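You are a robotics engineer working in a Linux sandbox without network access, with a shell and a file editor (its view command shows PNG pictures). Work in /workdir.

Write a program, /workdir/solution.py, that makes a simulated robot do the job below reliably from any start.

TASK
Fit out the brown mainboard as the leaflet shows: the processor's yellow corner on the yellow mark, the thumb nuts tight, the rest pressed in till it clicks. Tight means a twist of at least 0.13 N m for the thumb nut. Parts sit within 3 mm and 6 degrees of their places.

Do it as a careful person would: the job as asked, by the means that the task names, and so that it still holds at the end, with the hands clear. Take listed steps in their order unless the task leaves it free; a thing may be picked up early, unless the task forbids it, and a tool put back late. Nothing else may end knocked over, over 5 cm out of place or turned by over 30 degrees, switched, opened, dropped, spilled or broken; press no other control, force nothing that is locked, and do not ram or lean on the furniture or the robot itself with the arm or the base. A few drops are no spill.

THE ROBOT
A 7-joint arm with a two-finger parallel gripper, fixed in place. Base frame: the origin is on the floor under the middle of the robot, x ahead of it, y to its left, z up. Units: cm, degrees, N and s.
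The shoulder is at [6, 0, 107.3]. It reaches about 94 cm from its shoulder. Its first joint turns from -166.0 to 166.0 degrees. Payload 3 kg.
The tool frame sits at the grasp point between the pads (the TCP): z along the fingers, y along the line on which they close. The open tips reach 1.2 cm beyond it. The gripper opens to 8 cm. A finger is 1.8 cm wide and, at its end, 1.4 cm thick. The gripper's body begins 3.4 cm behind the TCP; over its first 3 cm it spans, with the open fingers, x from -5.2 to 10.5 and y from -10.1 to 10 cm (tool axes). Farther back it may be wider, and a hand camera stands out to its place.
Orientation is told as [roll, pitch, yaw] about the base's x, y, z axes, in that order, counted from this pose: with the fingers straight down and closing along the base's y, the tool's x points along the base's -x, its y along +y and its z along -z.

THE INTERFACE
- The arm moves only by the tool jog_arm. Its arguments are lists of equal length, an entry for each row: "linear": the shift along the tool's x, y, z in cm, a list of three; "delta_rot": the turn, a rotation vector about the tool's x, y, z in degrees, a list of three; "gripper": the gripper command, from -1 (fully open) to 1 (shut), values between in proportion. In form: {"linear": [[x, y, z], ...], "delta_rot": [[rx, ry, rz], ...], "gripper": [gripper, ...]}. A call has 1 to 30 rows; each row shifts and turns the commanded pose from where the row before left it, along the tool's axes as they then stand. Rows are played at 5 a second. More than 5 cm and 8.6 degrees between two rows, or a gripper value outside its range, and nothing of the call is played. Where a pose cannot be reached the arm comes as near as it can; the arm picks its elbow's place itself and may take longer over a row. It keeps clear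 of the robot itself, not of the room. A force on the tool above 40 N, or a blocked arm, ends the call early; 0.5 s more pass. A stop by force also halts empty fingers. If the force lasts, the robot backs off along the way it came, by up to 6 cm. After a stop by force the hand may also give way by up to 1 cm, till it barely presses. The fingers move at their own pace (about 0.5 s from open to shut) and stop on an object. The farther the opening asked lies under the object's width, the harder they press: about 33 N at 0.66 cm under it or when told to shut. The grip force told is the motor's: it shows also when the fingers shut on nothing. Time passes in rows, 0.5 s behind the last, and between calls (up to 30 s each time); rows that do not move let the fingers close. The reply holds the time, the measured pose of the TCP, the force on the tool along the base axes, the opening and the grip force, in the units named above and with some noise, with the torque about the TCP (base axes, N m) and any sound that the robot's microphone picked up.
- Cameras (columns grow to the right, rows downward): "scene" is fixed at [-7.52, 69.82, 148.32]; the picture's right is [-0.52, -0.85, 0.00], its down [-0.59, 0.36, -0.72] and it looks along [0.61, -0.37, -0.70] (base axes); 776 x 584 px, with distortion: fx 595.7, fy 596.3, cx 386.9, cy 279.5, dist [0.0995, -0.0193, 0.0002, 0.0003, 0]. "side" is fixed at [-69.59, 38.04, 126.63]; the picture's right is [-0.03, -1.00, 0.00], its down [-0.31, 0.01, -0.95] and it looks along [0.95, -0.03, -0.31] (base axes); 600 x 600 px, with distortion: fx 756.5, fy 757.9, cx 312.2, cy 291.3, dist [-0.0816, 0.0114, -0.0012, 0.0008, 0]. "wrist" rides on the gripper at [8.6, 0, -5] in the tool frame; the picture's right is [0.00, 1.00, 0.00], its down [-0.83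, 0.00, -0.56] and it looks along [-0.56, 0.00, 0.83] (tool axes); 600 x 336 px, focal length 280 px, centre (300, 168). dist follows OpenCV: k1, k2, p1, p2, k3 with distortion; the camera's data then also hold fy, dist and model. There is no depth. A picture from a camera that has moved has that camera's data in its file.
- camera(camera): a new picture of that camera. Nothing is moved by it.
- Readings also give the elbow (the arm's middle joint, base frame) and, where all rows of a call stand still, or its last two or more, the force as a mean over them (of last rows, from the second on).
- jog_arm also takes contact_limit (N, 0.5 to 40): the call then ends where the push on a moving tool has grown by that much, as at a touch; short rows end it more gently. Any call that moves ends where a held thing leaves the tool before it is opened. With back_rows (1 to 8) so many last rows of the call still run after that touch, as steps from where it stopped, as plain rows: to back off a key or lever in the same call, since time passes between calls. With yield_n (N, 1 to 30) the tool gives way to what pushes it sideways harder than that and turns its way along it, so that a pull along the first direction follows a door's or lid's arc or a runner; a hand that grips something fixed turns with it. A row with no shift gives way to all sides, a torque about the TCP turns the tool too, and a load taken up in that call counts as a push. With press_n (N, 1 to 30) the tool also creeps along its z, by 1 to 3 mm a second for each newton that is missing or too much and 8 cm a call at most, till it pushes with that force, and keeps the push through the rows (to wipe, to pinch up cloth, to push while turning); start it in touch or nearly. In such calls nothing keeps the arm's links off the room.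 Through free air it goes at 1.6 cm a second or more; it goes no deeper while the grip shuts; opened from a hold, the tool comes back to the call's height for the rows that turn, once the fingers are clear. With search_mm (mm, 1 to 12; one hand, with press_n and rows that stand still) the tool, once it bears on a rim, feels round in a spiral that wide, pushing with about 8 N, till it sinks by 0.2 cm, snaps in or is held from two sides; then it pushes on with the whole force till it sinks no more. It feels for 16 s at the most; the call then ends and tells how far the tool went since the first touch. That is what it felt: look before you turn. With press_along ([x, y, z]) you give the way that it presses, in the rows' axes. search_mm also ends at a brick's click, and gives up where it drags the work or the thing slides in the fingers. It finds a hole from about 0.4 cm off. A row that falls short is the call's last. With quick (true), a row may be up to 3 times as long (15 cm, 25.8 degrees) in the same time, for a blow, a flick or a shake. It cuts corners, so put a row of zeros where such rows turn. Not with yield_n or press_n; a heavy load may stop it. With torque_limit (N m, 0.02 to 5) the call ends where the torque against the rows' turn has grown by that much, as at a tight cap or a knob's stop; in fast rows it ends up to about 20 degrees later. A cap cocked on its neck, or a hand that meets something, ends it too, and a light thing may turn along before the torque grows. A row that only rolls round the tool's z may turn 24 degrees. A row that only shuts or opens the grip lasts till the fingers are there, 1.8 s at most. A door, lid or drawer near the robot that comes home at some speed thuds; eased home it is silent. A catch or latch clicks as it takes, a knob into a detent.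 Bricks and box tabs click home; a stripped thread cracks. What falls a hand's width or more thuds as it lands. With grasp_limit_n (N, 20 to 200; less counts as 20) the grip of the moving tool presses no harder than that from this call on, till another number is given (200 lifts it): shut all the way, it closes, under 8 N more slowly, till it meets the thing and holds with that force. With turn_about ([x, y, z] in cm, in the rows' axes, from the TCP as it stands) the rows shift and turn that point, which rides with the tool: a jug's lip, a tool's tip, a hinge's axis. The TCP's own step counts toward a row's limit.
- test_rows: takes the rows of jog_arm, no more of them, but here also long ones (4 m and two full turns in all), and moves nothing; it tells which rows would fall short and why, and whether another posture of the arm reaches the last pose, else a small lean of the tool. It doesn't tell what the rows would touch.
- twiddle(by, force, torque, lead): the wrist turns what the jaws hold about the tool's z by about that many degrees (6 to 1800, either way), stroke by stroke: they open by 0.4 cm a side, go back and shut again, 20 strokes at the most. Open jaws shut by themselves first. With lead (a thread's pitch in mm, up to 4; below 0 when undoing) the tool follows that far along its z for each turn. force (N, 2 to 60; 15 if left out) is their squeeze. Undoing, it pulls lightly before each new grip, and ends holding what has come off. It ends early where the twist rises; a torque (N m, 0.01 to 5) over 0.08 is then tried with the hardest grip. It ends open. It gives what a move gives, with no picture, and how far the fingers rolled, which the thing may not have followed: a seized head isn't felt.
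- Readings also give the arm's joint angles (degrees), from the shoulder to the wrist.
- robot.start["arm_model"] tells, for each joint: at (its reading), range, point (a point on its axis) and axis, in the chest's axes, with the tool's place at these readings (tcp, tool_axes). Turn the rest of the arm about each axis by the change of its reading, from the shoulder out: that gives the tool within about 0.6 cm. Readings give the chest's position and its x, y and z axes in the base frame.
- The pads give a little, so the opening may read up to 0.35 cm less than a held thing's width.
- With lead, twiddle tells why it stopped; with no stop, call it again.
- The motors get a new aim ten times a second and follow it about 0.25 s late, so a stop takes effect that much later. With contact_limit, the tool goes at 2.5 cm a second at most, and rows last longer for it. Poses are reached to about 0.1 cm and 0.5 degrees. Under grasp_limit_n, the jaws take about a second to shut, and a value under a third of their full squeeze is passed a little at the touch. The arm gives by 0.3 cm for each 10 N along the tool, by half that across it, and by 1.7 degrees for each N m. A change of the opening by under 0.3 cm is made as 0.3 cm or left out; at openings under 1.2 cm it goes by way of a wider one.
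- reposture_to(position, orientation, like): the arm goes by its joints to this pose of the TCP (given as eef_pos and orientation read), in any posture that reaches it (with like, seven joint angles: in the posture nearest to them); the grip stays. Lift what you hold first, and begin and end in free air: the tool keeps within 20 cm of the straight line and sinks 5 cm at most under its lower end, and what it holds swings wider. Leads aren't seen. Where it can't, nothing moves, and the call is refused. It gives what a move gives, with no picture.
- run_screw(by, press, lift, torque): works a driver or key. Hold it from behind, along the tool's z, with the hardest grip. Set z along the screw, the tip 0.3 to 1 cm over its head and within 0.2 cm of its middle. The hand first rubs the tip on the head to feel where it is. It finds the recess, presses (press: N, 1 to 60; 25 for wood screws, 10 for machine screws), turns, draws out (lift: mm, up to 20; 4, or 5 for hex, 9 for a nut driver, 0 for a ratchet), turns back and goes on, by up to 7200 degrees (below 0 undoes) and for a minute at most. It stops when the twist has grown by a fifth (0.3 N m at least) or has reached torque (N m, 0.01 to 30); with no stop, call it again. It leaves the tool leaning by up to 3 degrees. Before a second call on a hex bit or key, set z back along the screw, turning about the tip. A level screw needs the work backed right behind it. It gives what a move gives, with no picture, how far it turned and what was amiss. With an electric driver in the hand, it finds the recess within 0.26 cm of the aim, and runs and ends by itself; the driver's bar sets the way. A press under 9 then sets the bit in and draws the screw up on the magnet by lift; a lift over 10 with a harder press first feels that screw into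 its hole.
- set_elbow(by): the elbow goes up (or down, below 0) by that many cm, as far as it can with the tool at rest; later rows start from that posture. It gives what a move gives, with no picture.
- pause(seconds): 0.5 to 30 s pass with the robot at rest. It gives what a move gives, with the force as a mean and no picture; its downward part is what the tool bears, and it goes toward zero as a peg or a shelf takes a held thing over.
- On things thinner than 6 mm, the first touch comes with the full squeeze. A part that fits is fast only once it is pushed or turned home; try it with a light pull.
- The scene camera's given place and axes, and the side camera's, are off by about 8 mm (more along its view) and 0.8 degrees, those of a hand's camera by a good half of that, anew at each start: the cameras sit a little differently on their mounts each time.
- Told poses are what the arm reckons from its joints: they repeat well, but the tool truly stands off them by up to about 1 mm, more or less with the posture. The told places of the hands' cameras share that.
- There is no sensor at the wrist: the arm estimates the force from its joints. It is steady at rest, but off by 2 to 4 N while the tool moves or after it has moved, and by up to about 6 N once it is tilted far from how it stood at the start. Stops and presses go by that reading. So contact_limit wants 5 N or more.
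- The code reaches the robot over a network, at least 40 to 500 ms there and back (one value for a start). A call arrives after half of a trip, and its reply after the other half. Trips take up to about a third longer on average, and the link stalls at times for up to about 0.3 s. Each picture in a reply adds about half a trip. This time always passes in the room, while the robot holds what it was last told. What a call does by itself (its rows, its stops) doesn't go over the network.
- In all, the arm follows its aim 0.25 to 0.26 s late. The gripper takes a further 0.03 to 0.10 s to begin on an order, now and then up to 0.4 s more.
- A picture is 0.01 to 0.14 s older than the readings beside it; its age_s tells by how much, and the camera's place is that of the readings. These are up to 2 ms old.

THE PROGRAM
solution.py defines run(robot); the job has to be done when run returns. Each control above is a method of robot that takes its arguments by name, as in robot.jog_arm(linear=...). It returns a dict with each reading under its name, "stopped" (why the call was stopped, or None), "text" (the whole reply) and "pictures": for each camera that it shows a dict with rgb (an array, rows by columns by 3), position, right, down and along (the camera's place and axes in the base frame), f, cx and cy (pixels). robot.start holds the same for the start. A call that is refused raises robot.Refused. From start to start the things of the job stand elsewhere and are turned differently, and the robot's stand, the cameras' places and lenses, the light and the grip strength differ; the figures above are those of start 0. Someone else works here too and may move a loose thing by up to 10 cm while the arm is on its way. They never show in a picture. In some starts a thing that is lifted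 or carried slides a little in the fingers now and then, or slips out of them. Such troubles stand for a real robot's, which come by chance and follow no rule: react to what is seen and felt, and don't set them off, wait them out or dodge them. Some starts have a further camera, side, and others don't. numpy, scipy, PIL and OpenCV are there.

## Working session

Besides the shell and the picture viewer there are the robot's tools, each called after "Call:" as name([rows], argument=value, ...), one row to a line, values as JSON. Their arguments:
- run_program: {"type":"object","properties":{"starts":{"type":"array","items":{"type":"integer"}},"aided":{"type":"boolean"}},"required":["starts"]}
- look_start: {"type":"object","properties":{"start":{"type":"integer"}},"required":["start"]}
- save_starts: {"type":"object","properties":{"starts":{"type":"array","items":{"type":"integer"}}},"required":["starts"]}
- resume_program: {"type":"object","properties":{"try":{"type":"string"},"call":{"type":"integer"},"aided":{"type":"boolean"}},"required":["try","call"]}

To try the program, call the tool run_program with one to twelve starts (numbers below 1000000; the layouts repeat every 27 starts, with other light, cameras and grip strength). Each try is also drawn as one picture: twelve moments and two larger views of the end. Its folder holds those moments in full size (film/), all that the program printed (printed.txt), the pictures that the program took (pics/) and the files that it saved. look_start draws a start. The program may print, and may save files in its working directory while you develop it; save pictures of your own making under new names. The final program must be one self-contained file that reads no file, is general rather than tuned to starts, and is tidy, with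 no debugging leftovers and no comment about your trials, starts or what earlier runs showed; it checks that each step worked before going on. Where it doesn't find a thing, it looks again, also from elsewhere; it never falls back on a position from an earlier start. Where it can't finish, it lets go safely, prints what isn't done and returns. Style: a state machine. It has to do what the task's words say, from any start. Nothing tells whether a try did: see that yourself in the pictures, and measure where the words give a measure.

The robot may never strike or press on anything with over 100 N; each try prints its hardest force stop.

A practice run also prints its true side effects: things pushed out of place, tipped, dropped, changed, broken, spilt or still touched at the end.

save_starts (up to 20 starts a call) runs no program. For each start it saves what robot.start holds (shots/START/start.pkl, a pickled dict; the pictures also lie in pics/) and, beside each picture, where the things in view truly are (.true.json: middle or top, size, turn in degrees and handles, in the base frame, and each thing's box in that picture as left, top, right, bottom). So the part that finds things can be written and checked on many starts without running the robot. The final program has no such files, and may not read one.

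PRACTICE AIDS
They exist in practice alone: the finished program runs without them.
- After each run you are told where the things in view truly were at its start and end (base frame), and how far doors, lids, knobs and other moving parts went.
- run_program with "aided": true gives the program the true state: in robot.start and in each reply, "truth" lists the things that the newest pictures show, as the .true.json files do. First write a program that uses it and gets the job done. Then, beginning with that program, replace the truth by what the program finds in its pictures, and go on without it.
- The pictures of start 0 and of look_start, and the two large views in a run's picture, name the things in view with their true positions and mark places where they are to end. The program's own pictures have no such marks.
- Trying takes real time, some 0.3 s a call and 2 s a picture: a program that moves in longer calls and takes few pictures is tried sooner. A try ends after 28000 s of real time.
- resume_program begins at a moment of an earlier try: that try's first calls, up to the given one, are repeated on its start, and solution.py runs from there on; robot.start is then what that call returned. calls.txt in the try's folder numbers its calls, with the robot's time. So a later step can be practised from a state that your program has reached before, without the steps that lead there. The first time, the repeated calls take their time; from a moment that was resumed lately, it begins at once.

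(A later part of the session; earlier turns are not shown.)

Call:
run_program(starts=[92,93,94,95,96,97,98,99,100,101,102,103], aided=false)

```text
start 92: the program ran to its end; ended at 1125 s after 462 calls; force stops 0; side effects: none; picture: runs/048_start92/film.png
truly, at the start (base frame, cm): processor middle [56.6, 19.1, 74.4], turned -45.0 degrees; finned cooler middle [65.8, 23.4, 75.0], turned -45.0 degrees; thumb nut middle [80.2, 17.8, 75.3], turned 111.0 degrees; thumb nut middle [63.8, 11.2, 75.3], turned -45.0 degrees; thumb nut middle [76.9, 20.5, 75.3], turned -151.0 degrees; thumb nut middle [67.5, 2.9, 75.3], turned 144.0 degrees; orange fan middle [74.1, 13.3, 74.1], turned 111.0 degrees; memory stick middle [77.6, 24.6, 75.2], turned -45.0 degrees; memory stick middle [80.5, 27.5, 75.2], turned -45.0 degrees; graphics card middle [36.8, 53.5, 76.8], turned -45.0 degrees; network card middle [29.1, 76.9, 73.8], turned -45.0 degrees; blue drive middle [19.3, 64.9, 74.0], turned -90.0 degrees; square heat sink middle [23.2, 54.9, 74.1], turned 128.0 degrees; narrow heat sink middle [27.6, 60.0, 74.4], turned 6.0 degrees; coin cell middle [27.2, 47.7, 74.4], turned -45.0 degrees; brown mainboard middle [50.5, 38.6, 75.7], turned -45.0 degrees
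truly, at the end (base frame, cm): processor middle [55.6, 36.4, 75.5], turned -45.0 degrees; finned cooler middle [55.6, 36.5, 77.3], turned -45.0 degrees; thumb nut middle [55.6, 30.9, 78.1], turned 96.0 degrees; thumb nut middle [50.1, 36.4, 78.1], turned -88.0 degrees; thumb nut middle [55.6, 41.9, 78.1], turned -142.0 degrees; thumb nut middle [61.1, 36.4, 78.1], turned 91.0 degrees; orange fan middle [55.6, 36.5, 79.0], turned 135.0 degrees; memory stick middle [47.6, 29.6, 76.8], turned -45.0 degrees; memory stick middle [49.4, 31.3, 76.8], turned -45.0 degrees; graphics card middle [48.4, 45.1, 78.4], turned -45.0 degrees; network card middle [28.8, 77.4, 73.7], turned -45.0 degrees; blue drive middle [51.0, 42.2, 75.6], turned -45.0 degrees; square heat sink middle [39.2, 39.6, 75.7], turned 135.0 degrees; narrow heat sink middle [59.8, 32.2, 76.0], turned -45.0 degrees; coin cell middle [41.9, 36.0, 75.9], turned -45.0 degrees; brown mainboard middle [50.5, 38.4, 75.7], turned -45.0 degrees
Not done: network card

start 93: the program ran to its end; ended at 1132 s after 471 calls; force stops 1, the hardest at 40 N; side effects: none; picture: runs/048_start93/film.png
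truly, at the start (base frame, cm): processor middle [60.1, 8.5, 74.4], turned -45.0 degrees; finned cooler middle [69.3, 12.8, 75.0], turned -45.0 degrees; thumb nut middle [80.3, 10.7, 75.3], turned 120.0 degrees; thumb nut middle [67.8, 2.6, 75.3], turned -157.0 degrees; thumb nut middle [66.5, -5.7, 75.3], turned 111.0 degrees; thumb nut middle [86.1, 4.1, 75.3], turned -114.0 degrees; orange fan middle [77.8, 4.3, 74.1], turned -45.0 degrees; memory stick middle [81.2, 14.0, 75.2], turned -45.0 degrees; memory stick middle [84.0, 16.9, 75.2], turned -45.0 degrees; graphics card middle [43.6, 48.0, 75.5], turned 135.0 degrees; network card middle [45.4, 55.6, 74.1], turned 172.0 degrees; blue drive middle [32.9, 59.5, 74.0], turned -153.0 degrees; square heat sink middle [24.8, 51.3, 74.1], turned -141.0 degrees; narrow heat sink middle [23.4, 38.4, 74.4], turned -38.0 degrees; coin cell middle [30.7, 37.1, 74.4], turned -45.0 degrees
truly, at the end (base frame, cm): processor middle [59.1, 25.8, 75.5], turned -45.0 degrees; finned cooler middle [59.1, 25.8, 77.3], turned -45.0 degrees; thumb nut middle [59.1, 20.3, 78.1], turned 107.0 degrees; thumb nut middle [64.6, 25.7, 78.1], turned 178.0 degrees; thumb nut middle [53.6, 25.8, 78.1], turned 91.0 degrees; thumb nut middle [59.1, 31.3, 78.1], turned -85.0 degrees; orange fan middle [59.1, 25.8, 79.0], turned -45.0 degrees; memory stick middle [51.2, 19.1, 76.8], turned -45.0 degrees; memory stick middle [52.9, 20.8, 76.8], turned -45.0 degrees; graphics card middle [51.9, 34.5, 78.4], turned -45.0 degrees; network card middle [51.3, 41.2, 77.8], turned -44.0 degrees; blue drive middle [54.5, 31.6, 75.6], turned -45.0 degrees; square heat sink middle [42.7, 29.0, 75.7], turned -45.0 degrees; narrow heat sink middle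 [63.3, 21.5, 76.0], turned -45.0 degrees; coin cell middle [45.4, 25.4, 76.0], turned -45.0 degrees; brown mainboard middle [54.0, 27.8, 75.7], turned -45.0 degrees
The board is fitted out.

start 94: the program ran to its end; ended at 1261 s after 542 calls; force stops 0; side effects: none; picture: runs/048_start94/film.png
truly, at the start (base frame, cm): processor middle [56.6, 26.2, 74.4], turned -45.0 degrees; finned cooler middle [65.7, 30.4, 75.0], turned -45.0 degrees; thumb nut middle [57.8, 21.4, 75.3], turned -42.0 degrees; thumb nut middle [61.6, 15.8, 75.3], turned -99.0 degrees; thumb nut middle [61.8, 23.2, 75.3], turned 69.0 degrees; thumb nut middle [71.9, 12.3, 75.3], turned -4.0 degrees; orange fan middle [74.2, 21.9, 74.1], turned -45.0 degrees; memory stick middle [77.6, 31.7, 75.2], turned -45.0 degrees; memory stick middle [80.5, 34.5, 75.2], turned -45.0 degrees; graphics card middle [36.8, 60.6, 76.8], turned -45.0 degrees; network card middle [34.9, 68.0, 74.7], turned 120.0 degrees; blue drive middle [20.8, 57.1, 74.0], turned -80.0 degrees; square heat sink middle [27.8, 62.6, 74.1], turned 41.0 degrees; narrow heat sink middle [24.0, 67.3, 74.4], turned -108.0 degrees; coin cell middle [27.2, 54.8, 74.4], turned -45.0 degrees; brown mainboard middle [50.5, 45.6, 75.7], turned -45.0 degrees
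truly, at the end (base frame, cm): processor middle [57.5, 27.2, 74.4], turned -46.0 degrees; finned cooler middle [65.8, 30.4, 75.0], turned -45.0 degrees; thumb nut middle [57.8, 21.4, 75.3], turned -42.0 degrees; thumb nut middle [61.6, 15.8, 75.3], turned -99.0 degrees; thumb nut middle [61.8, 23.2, 75.3], turned 69.0 degrees; thumb nut middle [71.9, 12.3, 75.3], turned -4.0 degrees; orange fan middle [74.2, 22.0, 74.1], turned -45.0 degrees; memory stick middle [77.6, 31.7, 75.2], turned -45.0 degrees; memory stick middle [80.5, 34.5, 75.2], turned -45.0 degrees; graphics card middle [36.8, 60.6, 76.8], turned -45.0 degrees; network card middle [34.9, 68.1, 74.7], turned 120.0 degrees; blue drive middle [20.8, 57.1, 74.0], turned -80.0 degrees; square heat sink middle [27.8, 62.6, 74.1], turned 41.0 degrees; narrow heat sink middle [24.0, 67.3, 74.4], turned -108.0 degrees; coin cell middle [27.2, 54.8, 74.4], turned -45.0 degrees; brown mainboard middle [50.5, 45.6, 75.7], turned -45.0 degrees
Not done: processor, square heat sink, narrow heat sink, coin cell, blue drive, finned cooler, thumb nut, thumb nut, thumb nut, thumb nut, orange fan, memory stick, memory stick, graphics card, network card

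start 95: the program ran to its end; ended at 976 s after 442 calls; force stops 1, the hardest at 40 N; side effects: none; picture: runs/048_start95/film.png
truly, at the start (base frame, cm): processor middle [56.6, 12.0, 74.4], turned -45.0 degrees; finned cooler middle [65.8, 16.3, 75.0], turned -45.0 degrees; thumb nut middle [51.5, 10.5, 75.3], turned -29.0 degrees; thumb nut middle [74.5, 12.9, 75.3], turned -155.0 degrees; thumb nut middle [58.3, 6.1, 75.3], turned 119.0 degrees; thumb nut middle [53.0, 6.4, 73.9], turned -114.0 degrees; orange fan middle [70.6, 6.9, 74.1], turned 84.0 degrees; memory stick middle [77.6, 17.5, 75.2], turned -45.0 degrees; memory stick middle [80.5, 20.4, 75.2], turned -45.0 degrees; graphics card middle [36.8, 46.4, 76.8], turned -45.0 degrees; network card middle [18.2, 48.4, 74.1], turned -85.0 degrees; blue drive middle [34.2, 65.8, 74.0], turned 67.0 degrees; square heat sink middle [18.6, 57.2, 74.1], turned 134.0 degrees; narrow heat sink middle [30.1, 60.2, 74.4], turned 97.0 degrees; coin cell middle [27.2, 40.7, 74.4], turned -45.0 degrees; brown mainboard middle [50.6, 31.5, 75.7], turned -45.0 degrees
truly, at the end (base frame, cm): processor middle [55.6, 29.3, 75.5], turned -46.0 degrees; finned cooler middle [55.6, 29.3, 77.3], turned -46.0 degrees; thumb nut middle [50.1, 29.4, 78.1], turned -88.0 degrees; thumb nut middle [55.6, 23.8, 78.1], turned -167.0 degrees; thumb nut middle [55.7, 34.8, 78.1], turned 121.0 degrees; thumb nut middle [61.1, 29.2, 78.1], turned -159.0 degrees; orange fan middle [55.6, 29.3, 79.0], turned 44.0 degrees; memory stick middle [47.7, 22.6, 76.8], turned -46.0 degrees; memory stick middle [49.3, 24.3, 76.8], turned -46.0 degrees; graphics card middle [48.4, 38.0, 78.4], turned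 -45.0 degrees; network card middle [47.9, 44.8, 77.8], turned -45.0 degrees; blue drive middle [51.0, 35.2, 75.6], turned -46.0 degrees; square heat sink middle [39.3, 32.6, 75.7], turned 134.0 degrees; narrow heat sink middle [59.8, 25.0, 76.0], turned -46.0 degrees; coin cell middle [41.9, 29.0, 75.9], turned -45.0 degrees; mainboard leaflet middle [65.7, 54.4, 85.7], turned -45.0 degrees
The board is fitted out.

start 96: the program ran to its end; ended at 1094 s after 523 calls; force stops 1, the hardest at 40 N; side effects: none; picture: runs/048_start96/film.png
truly, at the start (base frame, cm): processor middle [60.1, 8.5, 74.4], turned -45.0 degrees; finned cooler middle [69.3, 12.8, 75.0], turned -45.0 degrees; thumb nut middle [75.1, -1.5, 75.3], turned 10.0 degrees; thumb nut middle [65.5, 4.2, 75.3], turned -163.0 degrees; thumb nut middle [71.9, 19.9, 75.3], turned -152.0 degrees; thumb nut middle [64.0, -3.2, 75.3], turned 49.0 degrees; orange fan middle [80.4, 4.1, 74.1], turned 169.0 degrees; memory stick middle [81.2, 14.0, 75.2], turned -45.0 degrees; memory stick middle [84.0, 16.9, 75.2], turned -45.0 degrees; graphics card middle [41.6, 45.1, 76.8], turned 128.0 degrees; network card middle [42.0, 53.6, 74.1], turned 58.0 degrees; blue drive middle [36.1, 63.0, 74.0], turned -132.0 degrees; square heat sink middle [28.1, 41.6, 74.1], turned 46.0 degrees; narrow heat sink middle [20.8, 46.4, 74.4], turned 87.0 degrees; coin cell middle [30.7, 37.1, 74.4], turned -45.0 degrees; brown mainboard middle [54.1, 28.0, 75.7], turned -45.0 degrees
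truly, at the end (base frame, cm): processor middle [59.1, 25.8, 75.5], turned -45.0 degrees; finned cooler middle [59.1, 25.8, 77.3], turned -45.0 degrees; thumb nut middle [59.1, 31.3, 78.1], turned 28.0 degrees; thumb nut middle [64.6, 25.8, 78.1], turned 161.0 degrees; thumb nut middle [59.0, 20.3, 78.1], turned 176.0 degrees; thumb nut middle [53.6, 25.8, 78.1], turned 34.0 degrees; orange fan middle [59.1, 25.8, 79.0], turned 135.0 degrees; memory stick middle [51.1, 19.1, 76.8], turned -45.0 degrees; memory stick middle [52.9, 20.8, 76.8], turned -45.0 degrees; graphics card middle [51.9, 34.5, 78.4], turned -45.0 degrees; network card middle [51.4, 41.3, 77.8], turned -45.0 degrees; blue drive middle [54.5, 31.6, 75.6], turned -45.0 degrees; square heat sink middle [42.7, 29.0, 75.7], turned -45.0 degrees; narrow heat sink middle [63.3, 21.5, 76.0], turned 135.0 degrees; coin cell middle [45.4, 25.5, 76.1], turned -45.0 degrees; mainboard leaflet middle [69.2, 51.4, 85.7], turned -46.0 degrees
The board is fitted out.

start 97: the program ran to its end; ended at 1580 s after 806 calls; force stops 1, the hardest at 40 N; side effects: none; picture: runs/048_start97/film.png
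truly, at the start (base frame, cm): processor middle [63.6, 12.0, 74.4], turned -45.0 degrees; finned cooler middle [72.8, 16.3, 75.0], turned -45.0 degrees; thumb nut middle [76.7, 22.6, 75.3], turned -154.0 degrees; thumb nut middle [76.2, -0.1, 75.3], turned -172.0 degrees; thumb nut middle [85.2, 13.2, 75.3], turned 172.0 degrees; thumb nut middle [77.5, -7.5, 73.9], turned -24.0 degrees; orange fan middle [81.8, 5.2, 74.1], turned -76.0 degrees; memory stick middle [84.7, 17.5, 75.2], turned -45.0 degrees; memory stick middle [87.5, 20.4, 75.2], turned -45.0 degrees; graphics card middle [43.9, 46.4, 76.8], turned -45.0 degrees; network card middle [36.6, 64.8, 74.1], turned 29.0 degrees; blue drive middle [42.1, 61.7, 74.0], turned 140.0 degrees; square heat sink middle [46.0, 56.1, 74.1], turned -134.0 degrees; narrow heat sink middle [29.1, 55.0, 74.4], turned -138.0 degrees; coin cell middle [34.3, 40.7, 74.4], turned -45.0 degrees; brown mainboard middle [57.6, 31.5, 75.7], turned -45.0 degrees
truly, at the end (base frame, cm): processor middle [62.4, 29.1, 75.5], turned -46.0 degrees; finned cooler middle [62.4, 29.2, 77.3], turned -46.0 degrees; thumb nut middle [62.5, 34.6, 78.1], turned -131.0 degrees; thumb nut middle [56.9, 29.2, 78.1], turned 162.0 degrees; thumb nut middle [62.3, 23.6, 78.1], turned -172.0 degrees; thumb nut middle [67.9, 29.0, 78.1], turned -37.0 degrees; orange fan middle [62.4, 29.2, 79.0], turned -136.0 degrees; memory stick middle [54.3, 22.4, 76.8], turned -46.0 degrees; memory stick middle [55.8, 23.9, 75.8], turned -46.0 degrees; graphics card middle [43.9, 46.4, 76.8], turned -45.0 degrees; network card middle [36.3, 64.5, 74.1], turned 27.0 degrees; blue drive middle [57.8, 35.0, 75.6], turned -46.0 degrees; square heat sink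 middle [46.1, 32.5, 75.7], turned -45.0 degrees; narrow heat sink middle [66.6, 24.8, 76.0], turned 134.0 degrees; coin cell middle [48.7, 28.9, 76.1], turned -46.0 degrees; brown mainboard middle [57.3, 31.2, 75.7], turned -46.0 degrees
Not done: memory stick, graphics card, network card

start 98: the program ran to its end; ended at 1105 s after 489 calls; force stops 0; side effects: none; picture: runs/048_start98/film.png
truly, at the start (base frame, cm): processor middle [63.6, 5.0, 74.4], turned -45.0 degrees; finned cooler middle [72.8, 9.2, 75.0], turned -45.0 degrees; thumb nut middle [68.2, 1.3, 75.3], turned -2.0 degrees; thumb nut middle [56.8, 4.5, 75.3], turned -14.0 degrees; thumb nut middle [53.2, 7.9, 75.3], turned -4.0 degrees; thumb nut middle [92.1, 2.2, 75.3], turned -99.0 degrees; orange fan middle [84.2, 1.5, 74.1], turned 58.0 degrees; memory stick middle [84.7, 10.5, 75.2], turned -45.0 degrees; memory stick middle [87.5, 13.3, 75.2], turned -45.0 degrees; graphics card middle [44.2, 41.4, 76.9], turned 102.0 degrees; network card middle [25.0, 46.2, 74.1], turned -125.0 degrees; blue drive middle [39.5, 55.9, 74.0], turned -74.0 degrees; square heat sink middle [30.3, 52.0, 74.1], turned 80.0 degrees; narrow heat sink middle [35.9, 62.3, 73.1], turned -150.0 degrees; coin cell middle [34.3, 33.6, 74.4], turned -45.0 degrees; brown mainboard middle [57.6, 24.4, 75.7], turned -45.0 degrees
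truly, at the end (base frame, cm): processor middle [62.7, 22.1, 75.5], turned -46.0 degrees; finned cooler middle [62.7, 22.0, 77.3], turned -46.0 degrees; thumb nut middle [62.8, 27.6, 78.1], turned 8.0 degrees; thumb nut middle [68.2, 22.0, 78.1], turned -58.0 degrees; thumb nut middle [57.2, 22.1, 78.1], turned -61.0 degrees; thumb nut middle [62.6, 16.5, 78.1], turned -54.0 degrees; orange fan middle [62.7, 22.0, 79.0], turned 44.0 degrees; memory stick middle [56.4, 17.1, 76.8], turned -46.0 degrees; memory stick middle [54.6, 15.3, 76.8], turned -46.0 degrees; graphics card middle [55.6, 30.8, 78.4], turned -46.0 degrees; network card middle [55.1, 37.6, 77.8], turned -45.0 degrees; blue drive middle [58.2, 27.9, 75.6], turned -46.0 degrees; square heat sink middle [46.4, 25.4, 75.7], turned 134.0 degrees; narrow heat sink middle [66.9, 17.7, 76.0], turned -46.0 degrees; coin cell middle [49.0, 21.9, 75.9], turned -45.0 degrees; mainboard leaflet middle [72.8, 47.4, 85.7], turned -45.0 degrees
The board is fitted out.

start 99: the program ran to its end; ended at 1219 s after 542 calls; force stops 2, the hardest at 40 N; side effects: none; picture: runs/048_start99/film.png
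truly, at the start (base frame, cm): processor middle [67.2, 8.5, 74.4], turned -45.0 degrees; finned cooler middle [76.4, 12.8, 75.0], turned -45.0 degrees; thumb nut middle [75.7, -4.2, 75.3], turned 85.0 degrees; thumb nut middle [81.0, 22.4, 75.3], turned -88.0 degrees; thumb nut middle [79.8, -1.0, 75.3], turned -144.0 degrees; thumb nut middle [89.4, -4.2, 73.5], turned -11.0 degrees; orange fan middle [86.2, 9.2, 74.1], turned 47.0 degrees; memory stick middle [88.2, 14.0, 75.2], turned -45.0 degrees; memory stick middle [91.1, 16.9, 75.2], turned -45.0 degrees; graphics card middle [47.4, 42.9, 76.8], turned -45.0 degrees; network card middle [43.9, 54.4, 74.1], turned -93.0 degrees; blue drive middle [30.2, 45.8, 74.0], turned 47.0 degrees; square heat sink middle [38.8, 44.5, 74.1], turned 140.0 degrees; narrow heat sink middle [31.5, 37.0, 74.4], turned 60.0 degrees; coin cell middle [37.8, 37.1, 74.4], turned -45.0 degrees; brown mainboard middle [61.2, 28.0, 75.7], turned -45.0 degrees
truly, at the end (base frame, cm): processor middle [66.2, 25.8, 75.5], turned -45.0 degrees; finned cooler middle [66.2, 25.8, 77.3], turned -45.0 degrees; thumb nut middle [60.7, 25.8, 78.1], turned 64.0 degrees; thumb nut middle [66.2, 31.3, 78.1], turned -87.0 degrees; thumb nut middle [66.2, 20.3, 78.1], turned -146.0 degrees; thumb nut middle [71.7, 25.8, 78.1], turned 115.0 degrees; orange fan middle [66.2, 25.8, 79.0], turned 45.0 degrees; memory stick middle [59.9, 20.7, 76.9], turned -45.0 degrees; memory stick middle [58.1, 19.0, 76.9], turned -46.0 degrees; graphics card middle [59.0, 34.5, 78.4], turned -45.0 degrees; network card middle [58.5, 41.3, 77.8], turned -45.0 degrees; blue drive middle [61.6, 31.6, 75.6], turned -45.0 degrees; square heat sink middle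 [49.8, 29.0, 75.7], turned -45.0 degrees; narrow heat sink middle [70.4, 21.5, 76.0], turned 134.0 degrees; coin cell middle [52.5, 25.5, 75.9], turned -44.0 degrees; mainboard leaflet middle [77.1, 52.0, 85.7], turned -46.0 degrees
The board is fitted out.

start 100: the program ran to its end; ended at 921 s after 434 calls; force stops 1, the hardest at 40 N; side effects: none; picture: runs/048_start100/film.png
truly, at the start (base frame, cm): processor middle [60.1, 15.6, 74.4], turned -45.0 degrees; finned cooler middle [69.3, 19.8, 75.0], turned -45.0 degrees; thumb nut middle [72.3, 8.0, 75.3], turned 30.0 degrees; thumb nut middle [65.5, 6.8, 75.3], turned -111.0 degrees; thumb nut middle [68.4, 2.0, 75.3], turned 125.0 degrees; thumb nut middle [76.9, 1.8, 75.3], turned 37.0 degrees; orange fan middle [79.9, 11.9, 74.1], turned 65.0 degrees; memory stick middle [81.2, 21.1, 75.2], turned -45.0 degrees; memory stick middle [84.0, 23.9, 75.2], turned -45.0 degrees; graphics card middle [40.4, 49.9, 76.8], turned -45.0 degrees; network card middle [32.0, 48.9, 74.1], turned -22.0 degrees; blue drive middle [21.6, 52.4, 74.0], turned -137.0 degrees; square heat sink middle [29.5, 59.3, 74.1], turned -134.0 degrees; narrow heat sink middle [20.6, 47.9, 74.4], turned 31.0 degrees; coin cell middle [30.8, 44.2, 74.4], turned -45.0 degrees; brown mainboard middle [54.1, 35.0, 75.7], turned -45.0 degrees
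truly, at the end (base frame, cm): processor middle [59.2, 32.8, 75.5], turned -45.0 degrees; finned cooler middle [59.2, 32.9, 77.3], turned -46.0 degrees; thumb nut middle [59.3, 38.3, 78.1], turned 30.0 degrees; thumb nut middle [53.7, 32.9, 78.1], turned -140.0 degrees; thumb nut middle [64.7, 32.8, 78.1], turned 89.0 degrees; thumb nut middle [59.2, 27.3, 78.1], turned 51.0 degrees; orange fan middle [59.2, 32.9, 79.0], turned 44.0 degrees; memory stick middle [53.0, 27.8, 76.8], turned -45.0 degrees; memory stick middle [51.2, 26.0, 76.8], turned -45.0 degrees; graphics card middle [52.0, 41.5, 78.4], turned -45.0 degrees; network card middle [51.5, 48.3, 77.8], turned -46.0 degrees; blue drive middle [54.6, 38.7, 75.6], turned -45.0 degrees; square heat sink middle [42.8, 36.1, 75.7], turned -46.0 degrees; narrow heat sink middle [63.4, 28.6, 76.0], turned -45.0 degrees; coin cell middle [45.5, 32.5, 75.9], turned -45.0 degrees; mainboard leaflet middle [69.7, 59.0, 85.7], turned -47.0 degrees
The board is fitted out.

start 101: the program ran to its end; ended at 1083 s after 520 calls; force stops 0; side effects: none; picture: runs/048_start101/film.png
truly, at the start (base frame, cm): processor middle [67.2, 15.6, 74.4], turned -45.0 degrees; finned cooler middle [76.4, 19.8, 75.0], turned -45.0 degrees; thumb nut middle [79.9, 6.7, 75.3], turned -135.0 degrees; thumb nut middle [70.3, 5.8, 75.3], turned -10.0 degrees; thumb nut middle [75.4, 4.9, 75.3], turned -124.0 degrees; thumb nut middle [75.7, -1.2, 75.3], turned -32.0 degrees; orange fan middle [85.0, 14.2, 74.1], turned -32.0 degrees; memory stick middle [88.2, 21.1, 75.2], turned -45.0 degrees; memory stick middle [91.1, 23.9, 75.2], turned -45.0 degrees; graphics card middle [47.4, 50.0, 76.8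], turned -45.0 degrees; network card middle [32.8, 43.7, 74.1], turned 168.0 degrees; blue drive middle [35.8, 63.2, 74.0], turned -179.0 degrees; square heat sink middle [41.7, 51.9, 74.1], turned -168.0 degrees; narrow heat sink middle [25.8, 53.0, 74.4], turned -81.0 degrees; coin cell middle [37.8, 44.2, 74.4], turned -45.0 degrees
truly, at the end (base frame, cm): processor middle [66.3, 32.9, 75.5], turned -45.0 degrees; finned cooler middle [66.3, 33.0, 77.3], turned -45.0 degrees; thumb nut middle [66.4, 38.4, 78.1], turned -131.0 degrees; thumb nut middle [71.9, 32.9, 78.1], turned -34.0 degrees; thumb nut middle [60.8, 32.9, 78.1], turned -154.0 degrees; thumb nut middle [66.3, 27.4, 78.1], turned -24.0 degrees; orange fan middle [66.3, 33.0, 79.0], turned -45.0 degrees; memory stick middle [58.3, 26.1, 76.8], turned -45.0 degrees; memory stick middle [60.1, 27.8, 76.8], turned -45.0 degrees; graphics card middle [59.1, 41.6, 78.4], turned -45.0 degrees; network card middle [58.6, 48.4, 77.8], turned -45.0 degrees; blue drive middle [61.7, 38.7, 75.6], turned -45.0 degrees; square heat sink middle [50.0, 36.1, 75.7], turned 135.0 degrees; narrow heat sink middle [70.6, 28.6, 76.0], turned 134.0 degrees; coin cell middle [52.6, 32.6, 75.9], turned -45.0 degrees; mainboard leaflet middle [77.0, 58.0, 85.7], turned -45.0 degrees
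The board is fitted out.

start 102: the program ran to its end; ended at 1095 s after 483 calls; force stops 0; side effects: none; picture: runs/048_start102/film.png
truly, at the start (base frame, cm): processor middle [56.6, 26.2, 74.4], turned -45.0 degrees; finned cooler middle [65.8, 30.4, 75.0], turned -45.0 degrees; thumb nut middle [61.8, 14.4, 75.3], turned -60.0 degrees; thumb nut middle [39.7, 35.6, 75.3], turned 165.0 degrees; thumb nut middle [67.7, 12.6, 75.3], turned 112.0 degrees; thumb nut middle [69.2, 5.1, 73.9], turned -105.0 degrees; orange fan middle [73.1, 19.1, 74.1], turned -163.0 degrees; memory stick middle [77.6, 31.7, 75.2], turned -45.0 degrees; memory stick middle [80.5, 34.5, 75.2], turned -45.0 degrees; graphics card middle [36.8, 60.5, 76.8], turned -45.0 degrees; network card middle [25.7, 61.3, 74.1], turned 136.0 degrees; blue drive middle [31.0, 82.5, 74.0], turned -163.0 degrees; square heat sink middle [20.4, 66.3, 74.1], turned 149.0 degrees; narrow heat sink middle [39.2, 74.7, 74.4], turned 53.0 degrees; coin cell middle [27.2, 54.8, 74.4], turned -45.0 degrees
truly, at the end (base frame, cm): processor middle [55.5, 43.5, 75.5], turned -45.0 degrees; finned cooler middle [55.5, 43.5, 77.3], turned -45.0 degrees; thumb nut middle [61.1, 43.5, 78.1], turned -97.0 degrees; thumb nut middle [50.1, 43.5, 78.1], turned -174.0 degrees; thumb nut middle [55.6, 38.0, 78.1], turned 117.0 degrees; thumb nut middle [55.6, 49.0, 78.1], turned -94.0 degrees; orange fan middle [55.5, 43.5, 79.0], turned -135.0 degrees; memory stick middle [49.3, 38.4, 76.8], turned -45.0 degrees; memory stick middle [47.5, 36.7, 76.9], turned -45.0 degrees; graphics card middle [48.3, 52.2, 78.4], turned -45.0 degrees; network card middle [47.8, 59.0,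 77.8], turned -45.0 degrees; blue drive middle [50.9, 49.3, 75.6], turned -45.0 degrees; square heat sink middle [39.2, 46.7, 75.7], turned 134.0 degrees; narrow heat sink middle [59.8, 39.2, 76.0], turned 135.0 degrees; coin cell middle [41.9, 43.1, 75.9], turned -45.0 degrees; brown mainboard middle [50.5, 45.5, 75.7], turned -45.0 degrees
The board is fitted out.

start 103: the program ran to its end; ended at 1060 s after 483 calls; force stops 0; side effects: none; picture: runs/048_start103/film.png
truly, at the start (base frame, cm): processor middle [60.1, 8.5, 74.4], turned -45.0 degrees; finned cooler middle [72.0, 13.0, 75.0], turned 125.0 degrees; thumb nut middle [77.2, 25.9, 75.3], turned 167.0 degrees; thumb nut middle [61.9, 0.3, 75.3], turned 84.0 degrees; thumb nut middle [68.8, 1.9, 75.3], turned 52.0 degrees; thumb nut middle [75.8, -9.1, 73.9], turned 111.0 degrees; orange fan middle [79.3, 3.5, 74.1], turned 170.0 degrees; memory stick middle [81.2, 14.0, 75.2], turned -45.0 degrees; memory stick middle [84.0, 16.8, 75.2], turned -45.0 degrees; graphics card middle [33.9, 36.6, 75.3], turned -56.0 degrees; network card middle [25.7, 51.5, 74.1], turned 8.0 degrees; blue drive middle [38.7, 62.2, 74.0], turned -161.0 degrees; square heat sink middle [33.5, 57.0, 74.1], turned -124.0 degrees; narrow heat sink middle [30.6, 64.0, 73.2], turned -53.0 degrees; coin cell middle [30.7, 37.2, 74.4], turned -45.0 degrees
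truly, at the end (base frame, cm): processor middle [59.1, 25.8, 75.5], turned -45.0 degrees; finned cooler middle [59.1, 25.9, 77.3], turned 135.0 degrees; thumb nut middle [59.2, 31.3, 78.1], turned 156.0 degrees; thumb nut middle [53.7, 25.8, 78.1], turned 62.0 degrees; thumb nut middle [64.7, 25.7, 78.1], turned 28.0 degrees; thumb nut middle [59.1, 20.3, 78.1], turned 107.0 degrees; orange fan middle [59.1, 25.9, 79.0], turned 135.0 degrees; memory stick middle [51.2, 19.0, 76.8], turned -45.0 degrees; memory stick middle [53.0, 20.8, 76.8], turned -45.0 degrees; graphics card middle [52.0, 34.5, 78.4], turned -45.0 degrees; network card middle [51.5, 41.3, 77.8], turned -45.0 degrees; blue drive middle [54.6, 31.6, 75.6], turned -45.0 degrees; square heat sink middle [42.8, 29.0, 75.7], turned -46.0 degrees; narrow heat sink middle [63.4, 21.5, 76.0], turned -46.0 degrees; coin cell middle [45.5, 25.5, 75.9], turned -45.0 degrees; mainboard leaflet middle [69.9, 51.9, 85.7], turned -46.0 degrees
The board is fitted out.
```

```bash
cd /workdir; ls runs/048_start92 runs/048_start92/pics | head -20; wc -l runs/048_start9[247]/calls.txt; tail -50 runs/048_start92/calls.txt | cut -c1-220
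```

```text
runs/048_start92:
calls.txt
film
film.png
pics
printed.txt
solution.py

runs/048_start92/pics:
000_scene.json
000_scene.png
000_side.json
000_side.png
000_wrist.json
000_wrist.png
001_scene.json
001_scene.png
004_wrist.json
004_wrist.png
006_wrist.json
  462 runs/048_start92/calls.txt
  542 runs/048_start94/calls.txt
  806 runs/048_start97/calls.txt
 1810 total
413 1020.5 s jog_arm
414 1024.4 s jog_arm
415 1024.7 s camera
416 1026.2 s jog_arm
417 1027.4 s jog_arm
418 1028.6 s jog_arm
419 1029.9 s jog_arm
420 1031.6 s jog_arm
421 1032.8 s jog_arm
422 1034.0 s jog_arm
423 1035.1 s jog_arm
424 1036.3 s jog_arm
425 1037.4 s jog_arm
426 1038.6 s jog_arm
427 1039.8 s jog_arm
428 1041.0 s jog_arm
429 1042.2 s jog_arm
430 1043.4 s jog_arm
431 1044.6 s jog_arm
432 1045.8 s jog_arm
433 1046.9 s jog_arm
434 1048.5 s jog_arm
435 1053.3 s jog_arm
436 1053.6 s camera
437 1060.4 s jog_arm
438 1061.8 s jog_arm
439 1063.1 s jog_arm
440 1064.4 s jog_arm
441 1067.2 s jog_arm
442 1070.0 s jog_arm
443 1070.2 s camera
444 1072.0 s jog_arm
445 1073.3 s jog_arm
446 1074.4 s jog_arm
447 1075.8 s jog_arm
448 1077.2 s jog_arm
449 1078.4 s jog_arm
450 1079.5 s jog_arm
451 1080.7 s jog_arm
452 1081.8 s jog_arm
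453 1083.1 s jog_arm
454 1084.3 s jog_arm
455 1085.5 s jog_arm
456 1086.6 s jog_arm
457 1087.8 s jog_arm
458 1089.0 s jog_arm
459 1090.2 s jog_arm
460 1092.0 s jog_arm
461 1093.8 s jog_arm
462 1125.3 s jog_arm
```

View /workdir/runs/048_start92/film.png

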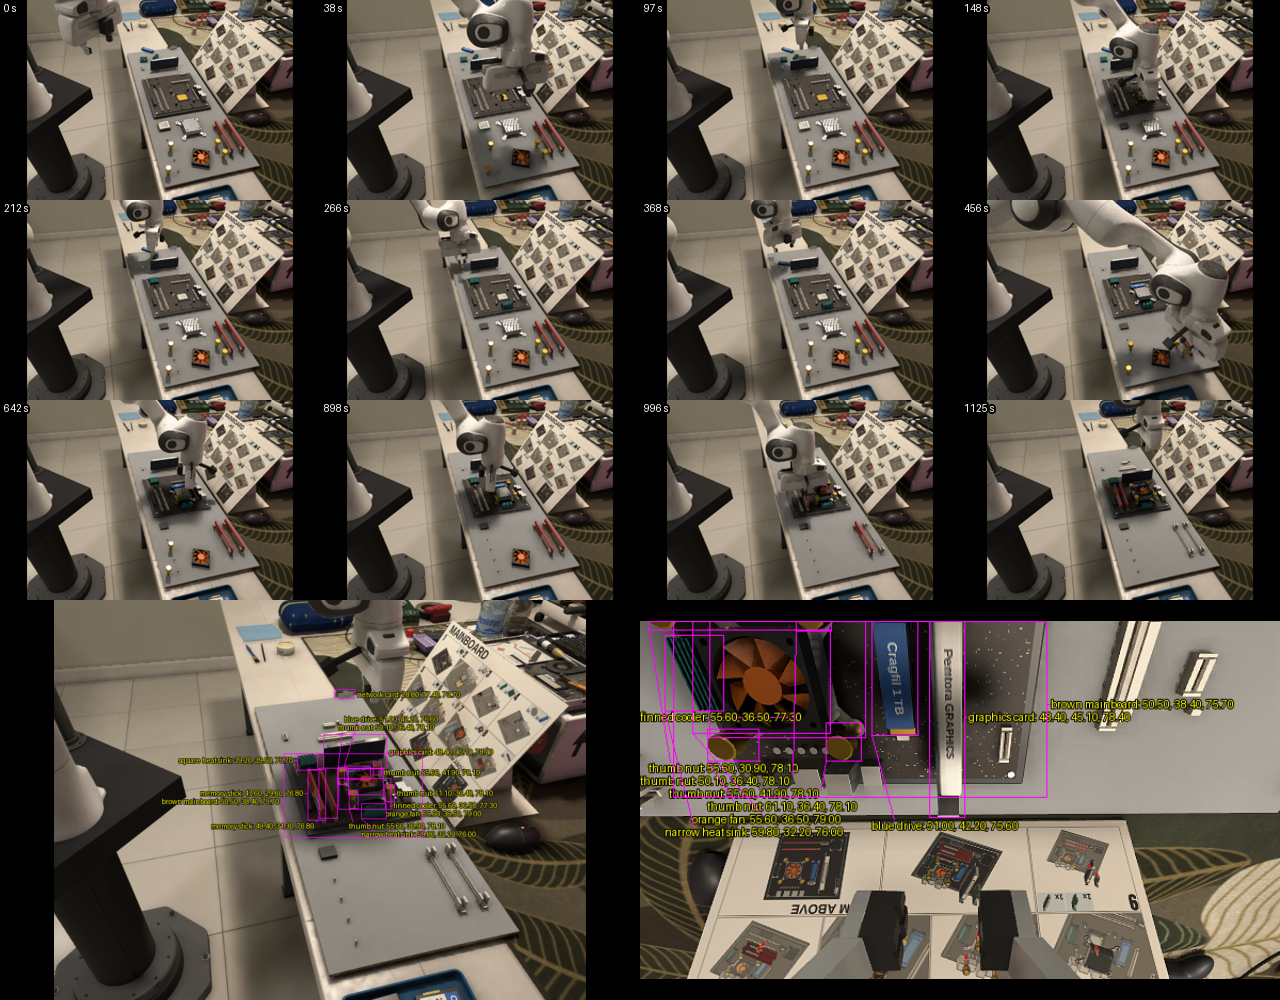

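```bash
cd /workdir && cat t37.py; for s in 92 94 97; do echo $s; ls runs/048_start$s/pics | grep wrist.png | sed 's/_wrist.png//' | tr '\n' ' '; echo; done; cat runs/048_start92/pics/443_wrist.json
```

```text
from dbg import *
d=sys.argv[1]; V=views_of('runs/'+d)
ims=[]
for c in sys.argv[2:]:
    v=V[int(c)]; im=(255*np.clip(v.image/200,0,1)**.7).astype(np.uint8)[:,:,::-1].copy(); cv2.putText(im,c,(4,16),0,.55,(0,255,255),1,cv2.LINE_AA); ims.append(im)
sheet(ims,3)
92
000 004 006 009 011 014 017 019 022 024 027 029 032 034 037 039 043 045 048 050 053 056 065 076 079 087 105 108 110 118 136 144 160 169 171 173 176 179 181 183 186 188 191 194 196 198 206 223 231 240 243 250 261 281 284 291 302 323 325 332 346 366 368 375 384 404 406 413 431 438 457 464 486 493 
94
000 004 006 009 011 014 016 019 022 024 027 029 032 034 037 039 043 045 048 050 053 055 058 060 063 065 068 070 073 075 078 080 084 086 088 091 093 095 097 100 102 104 106 108 110 113 115 117 120 122 124 127 129 131 133 135 137 139 142 144 146 148 151 153 155 158 160 162 164 166 168 170 172 175 177 179 181 183 186 188 190 192 194 196 199 201 203 205 207 209 211 214 216 218 220 222 225 227 229 231 233 235 237 239 241 244 246 248 250 252 254 257 259 261 263 265 267 269 271 273 276 278 280 283 285 288 290 293 295 297 299 301 303 306 308 310 312 314 316 318 321 323 325 327 329 331 333 335 338 340 342 344 346 348 350 352 354 356 359 361 370 372 375 377 379 381 383 385 387 389 391 393 395 397 400 402 404 406 408 410 420 422 425 427 429 431 433 435 437 440 442 444 446 448 450 452 454 456 458 460 463 465 467 469 471 473 475 477 479 481 483 485 487 489 492 494 496 498 500 502 504 506 508 510 513 515 524 526 528 530 532 534 536 539 541 543 545 547 549 551 553 555 557 559 561 563 565 568 570 572 574 576 578 580 583 585 587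 589 
97
000 004 006 009 012 014 017 019 022 024 027 029 032 034 037 047 050 054 057 059 062 071 081 083 092 108 118 138 146 162 171 192 199 212 214 222 233 254 256 264 273 294 296 304 314 334 337 344 354 374 376 384 386 388 391 393 395 397 405 423 430 527 628 630 632 634 636 638 641 648 740 812 828 830 833 835 837 839 847 cat: runs/048_start92/pics/443_wrist.json: No such file or directory
```

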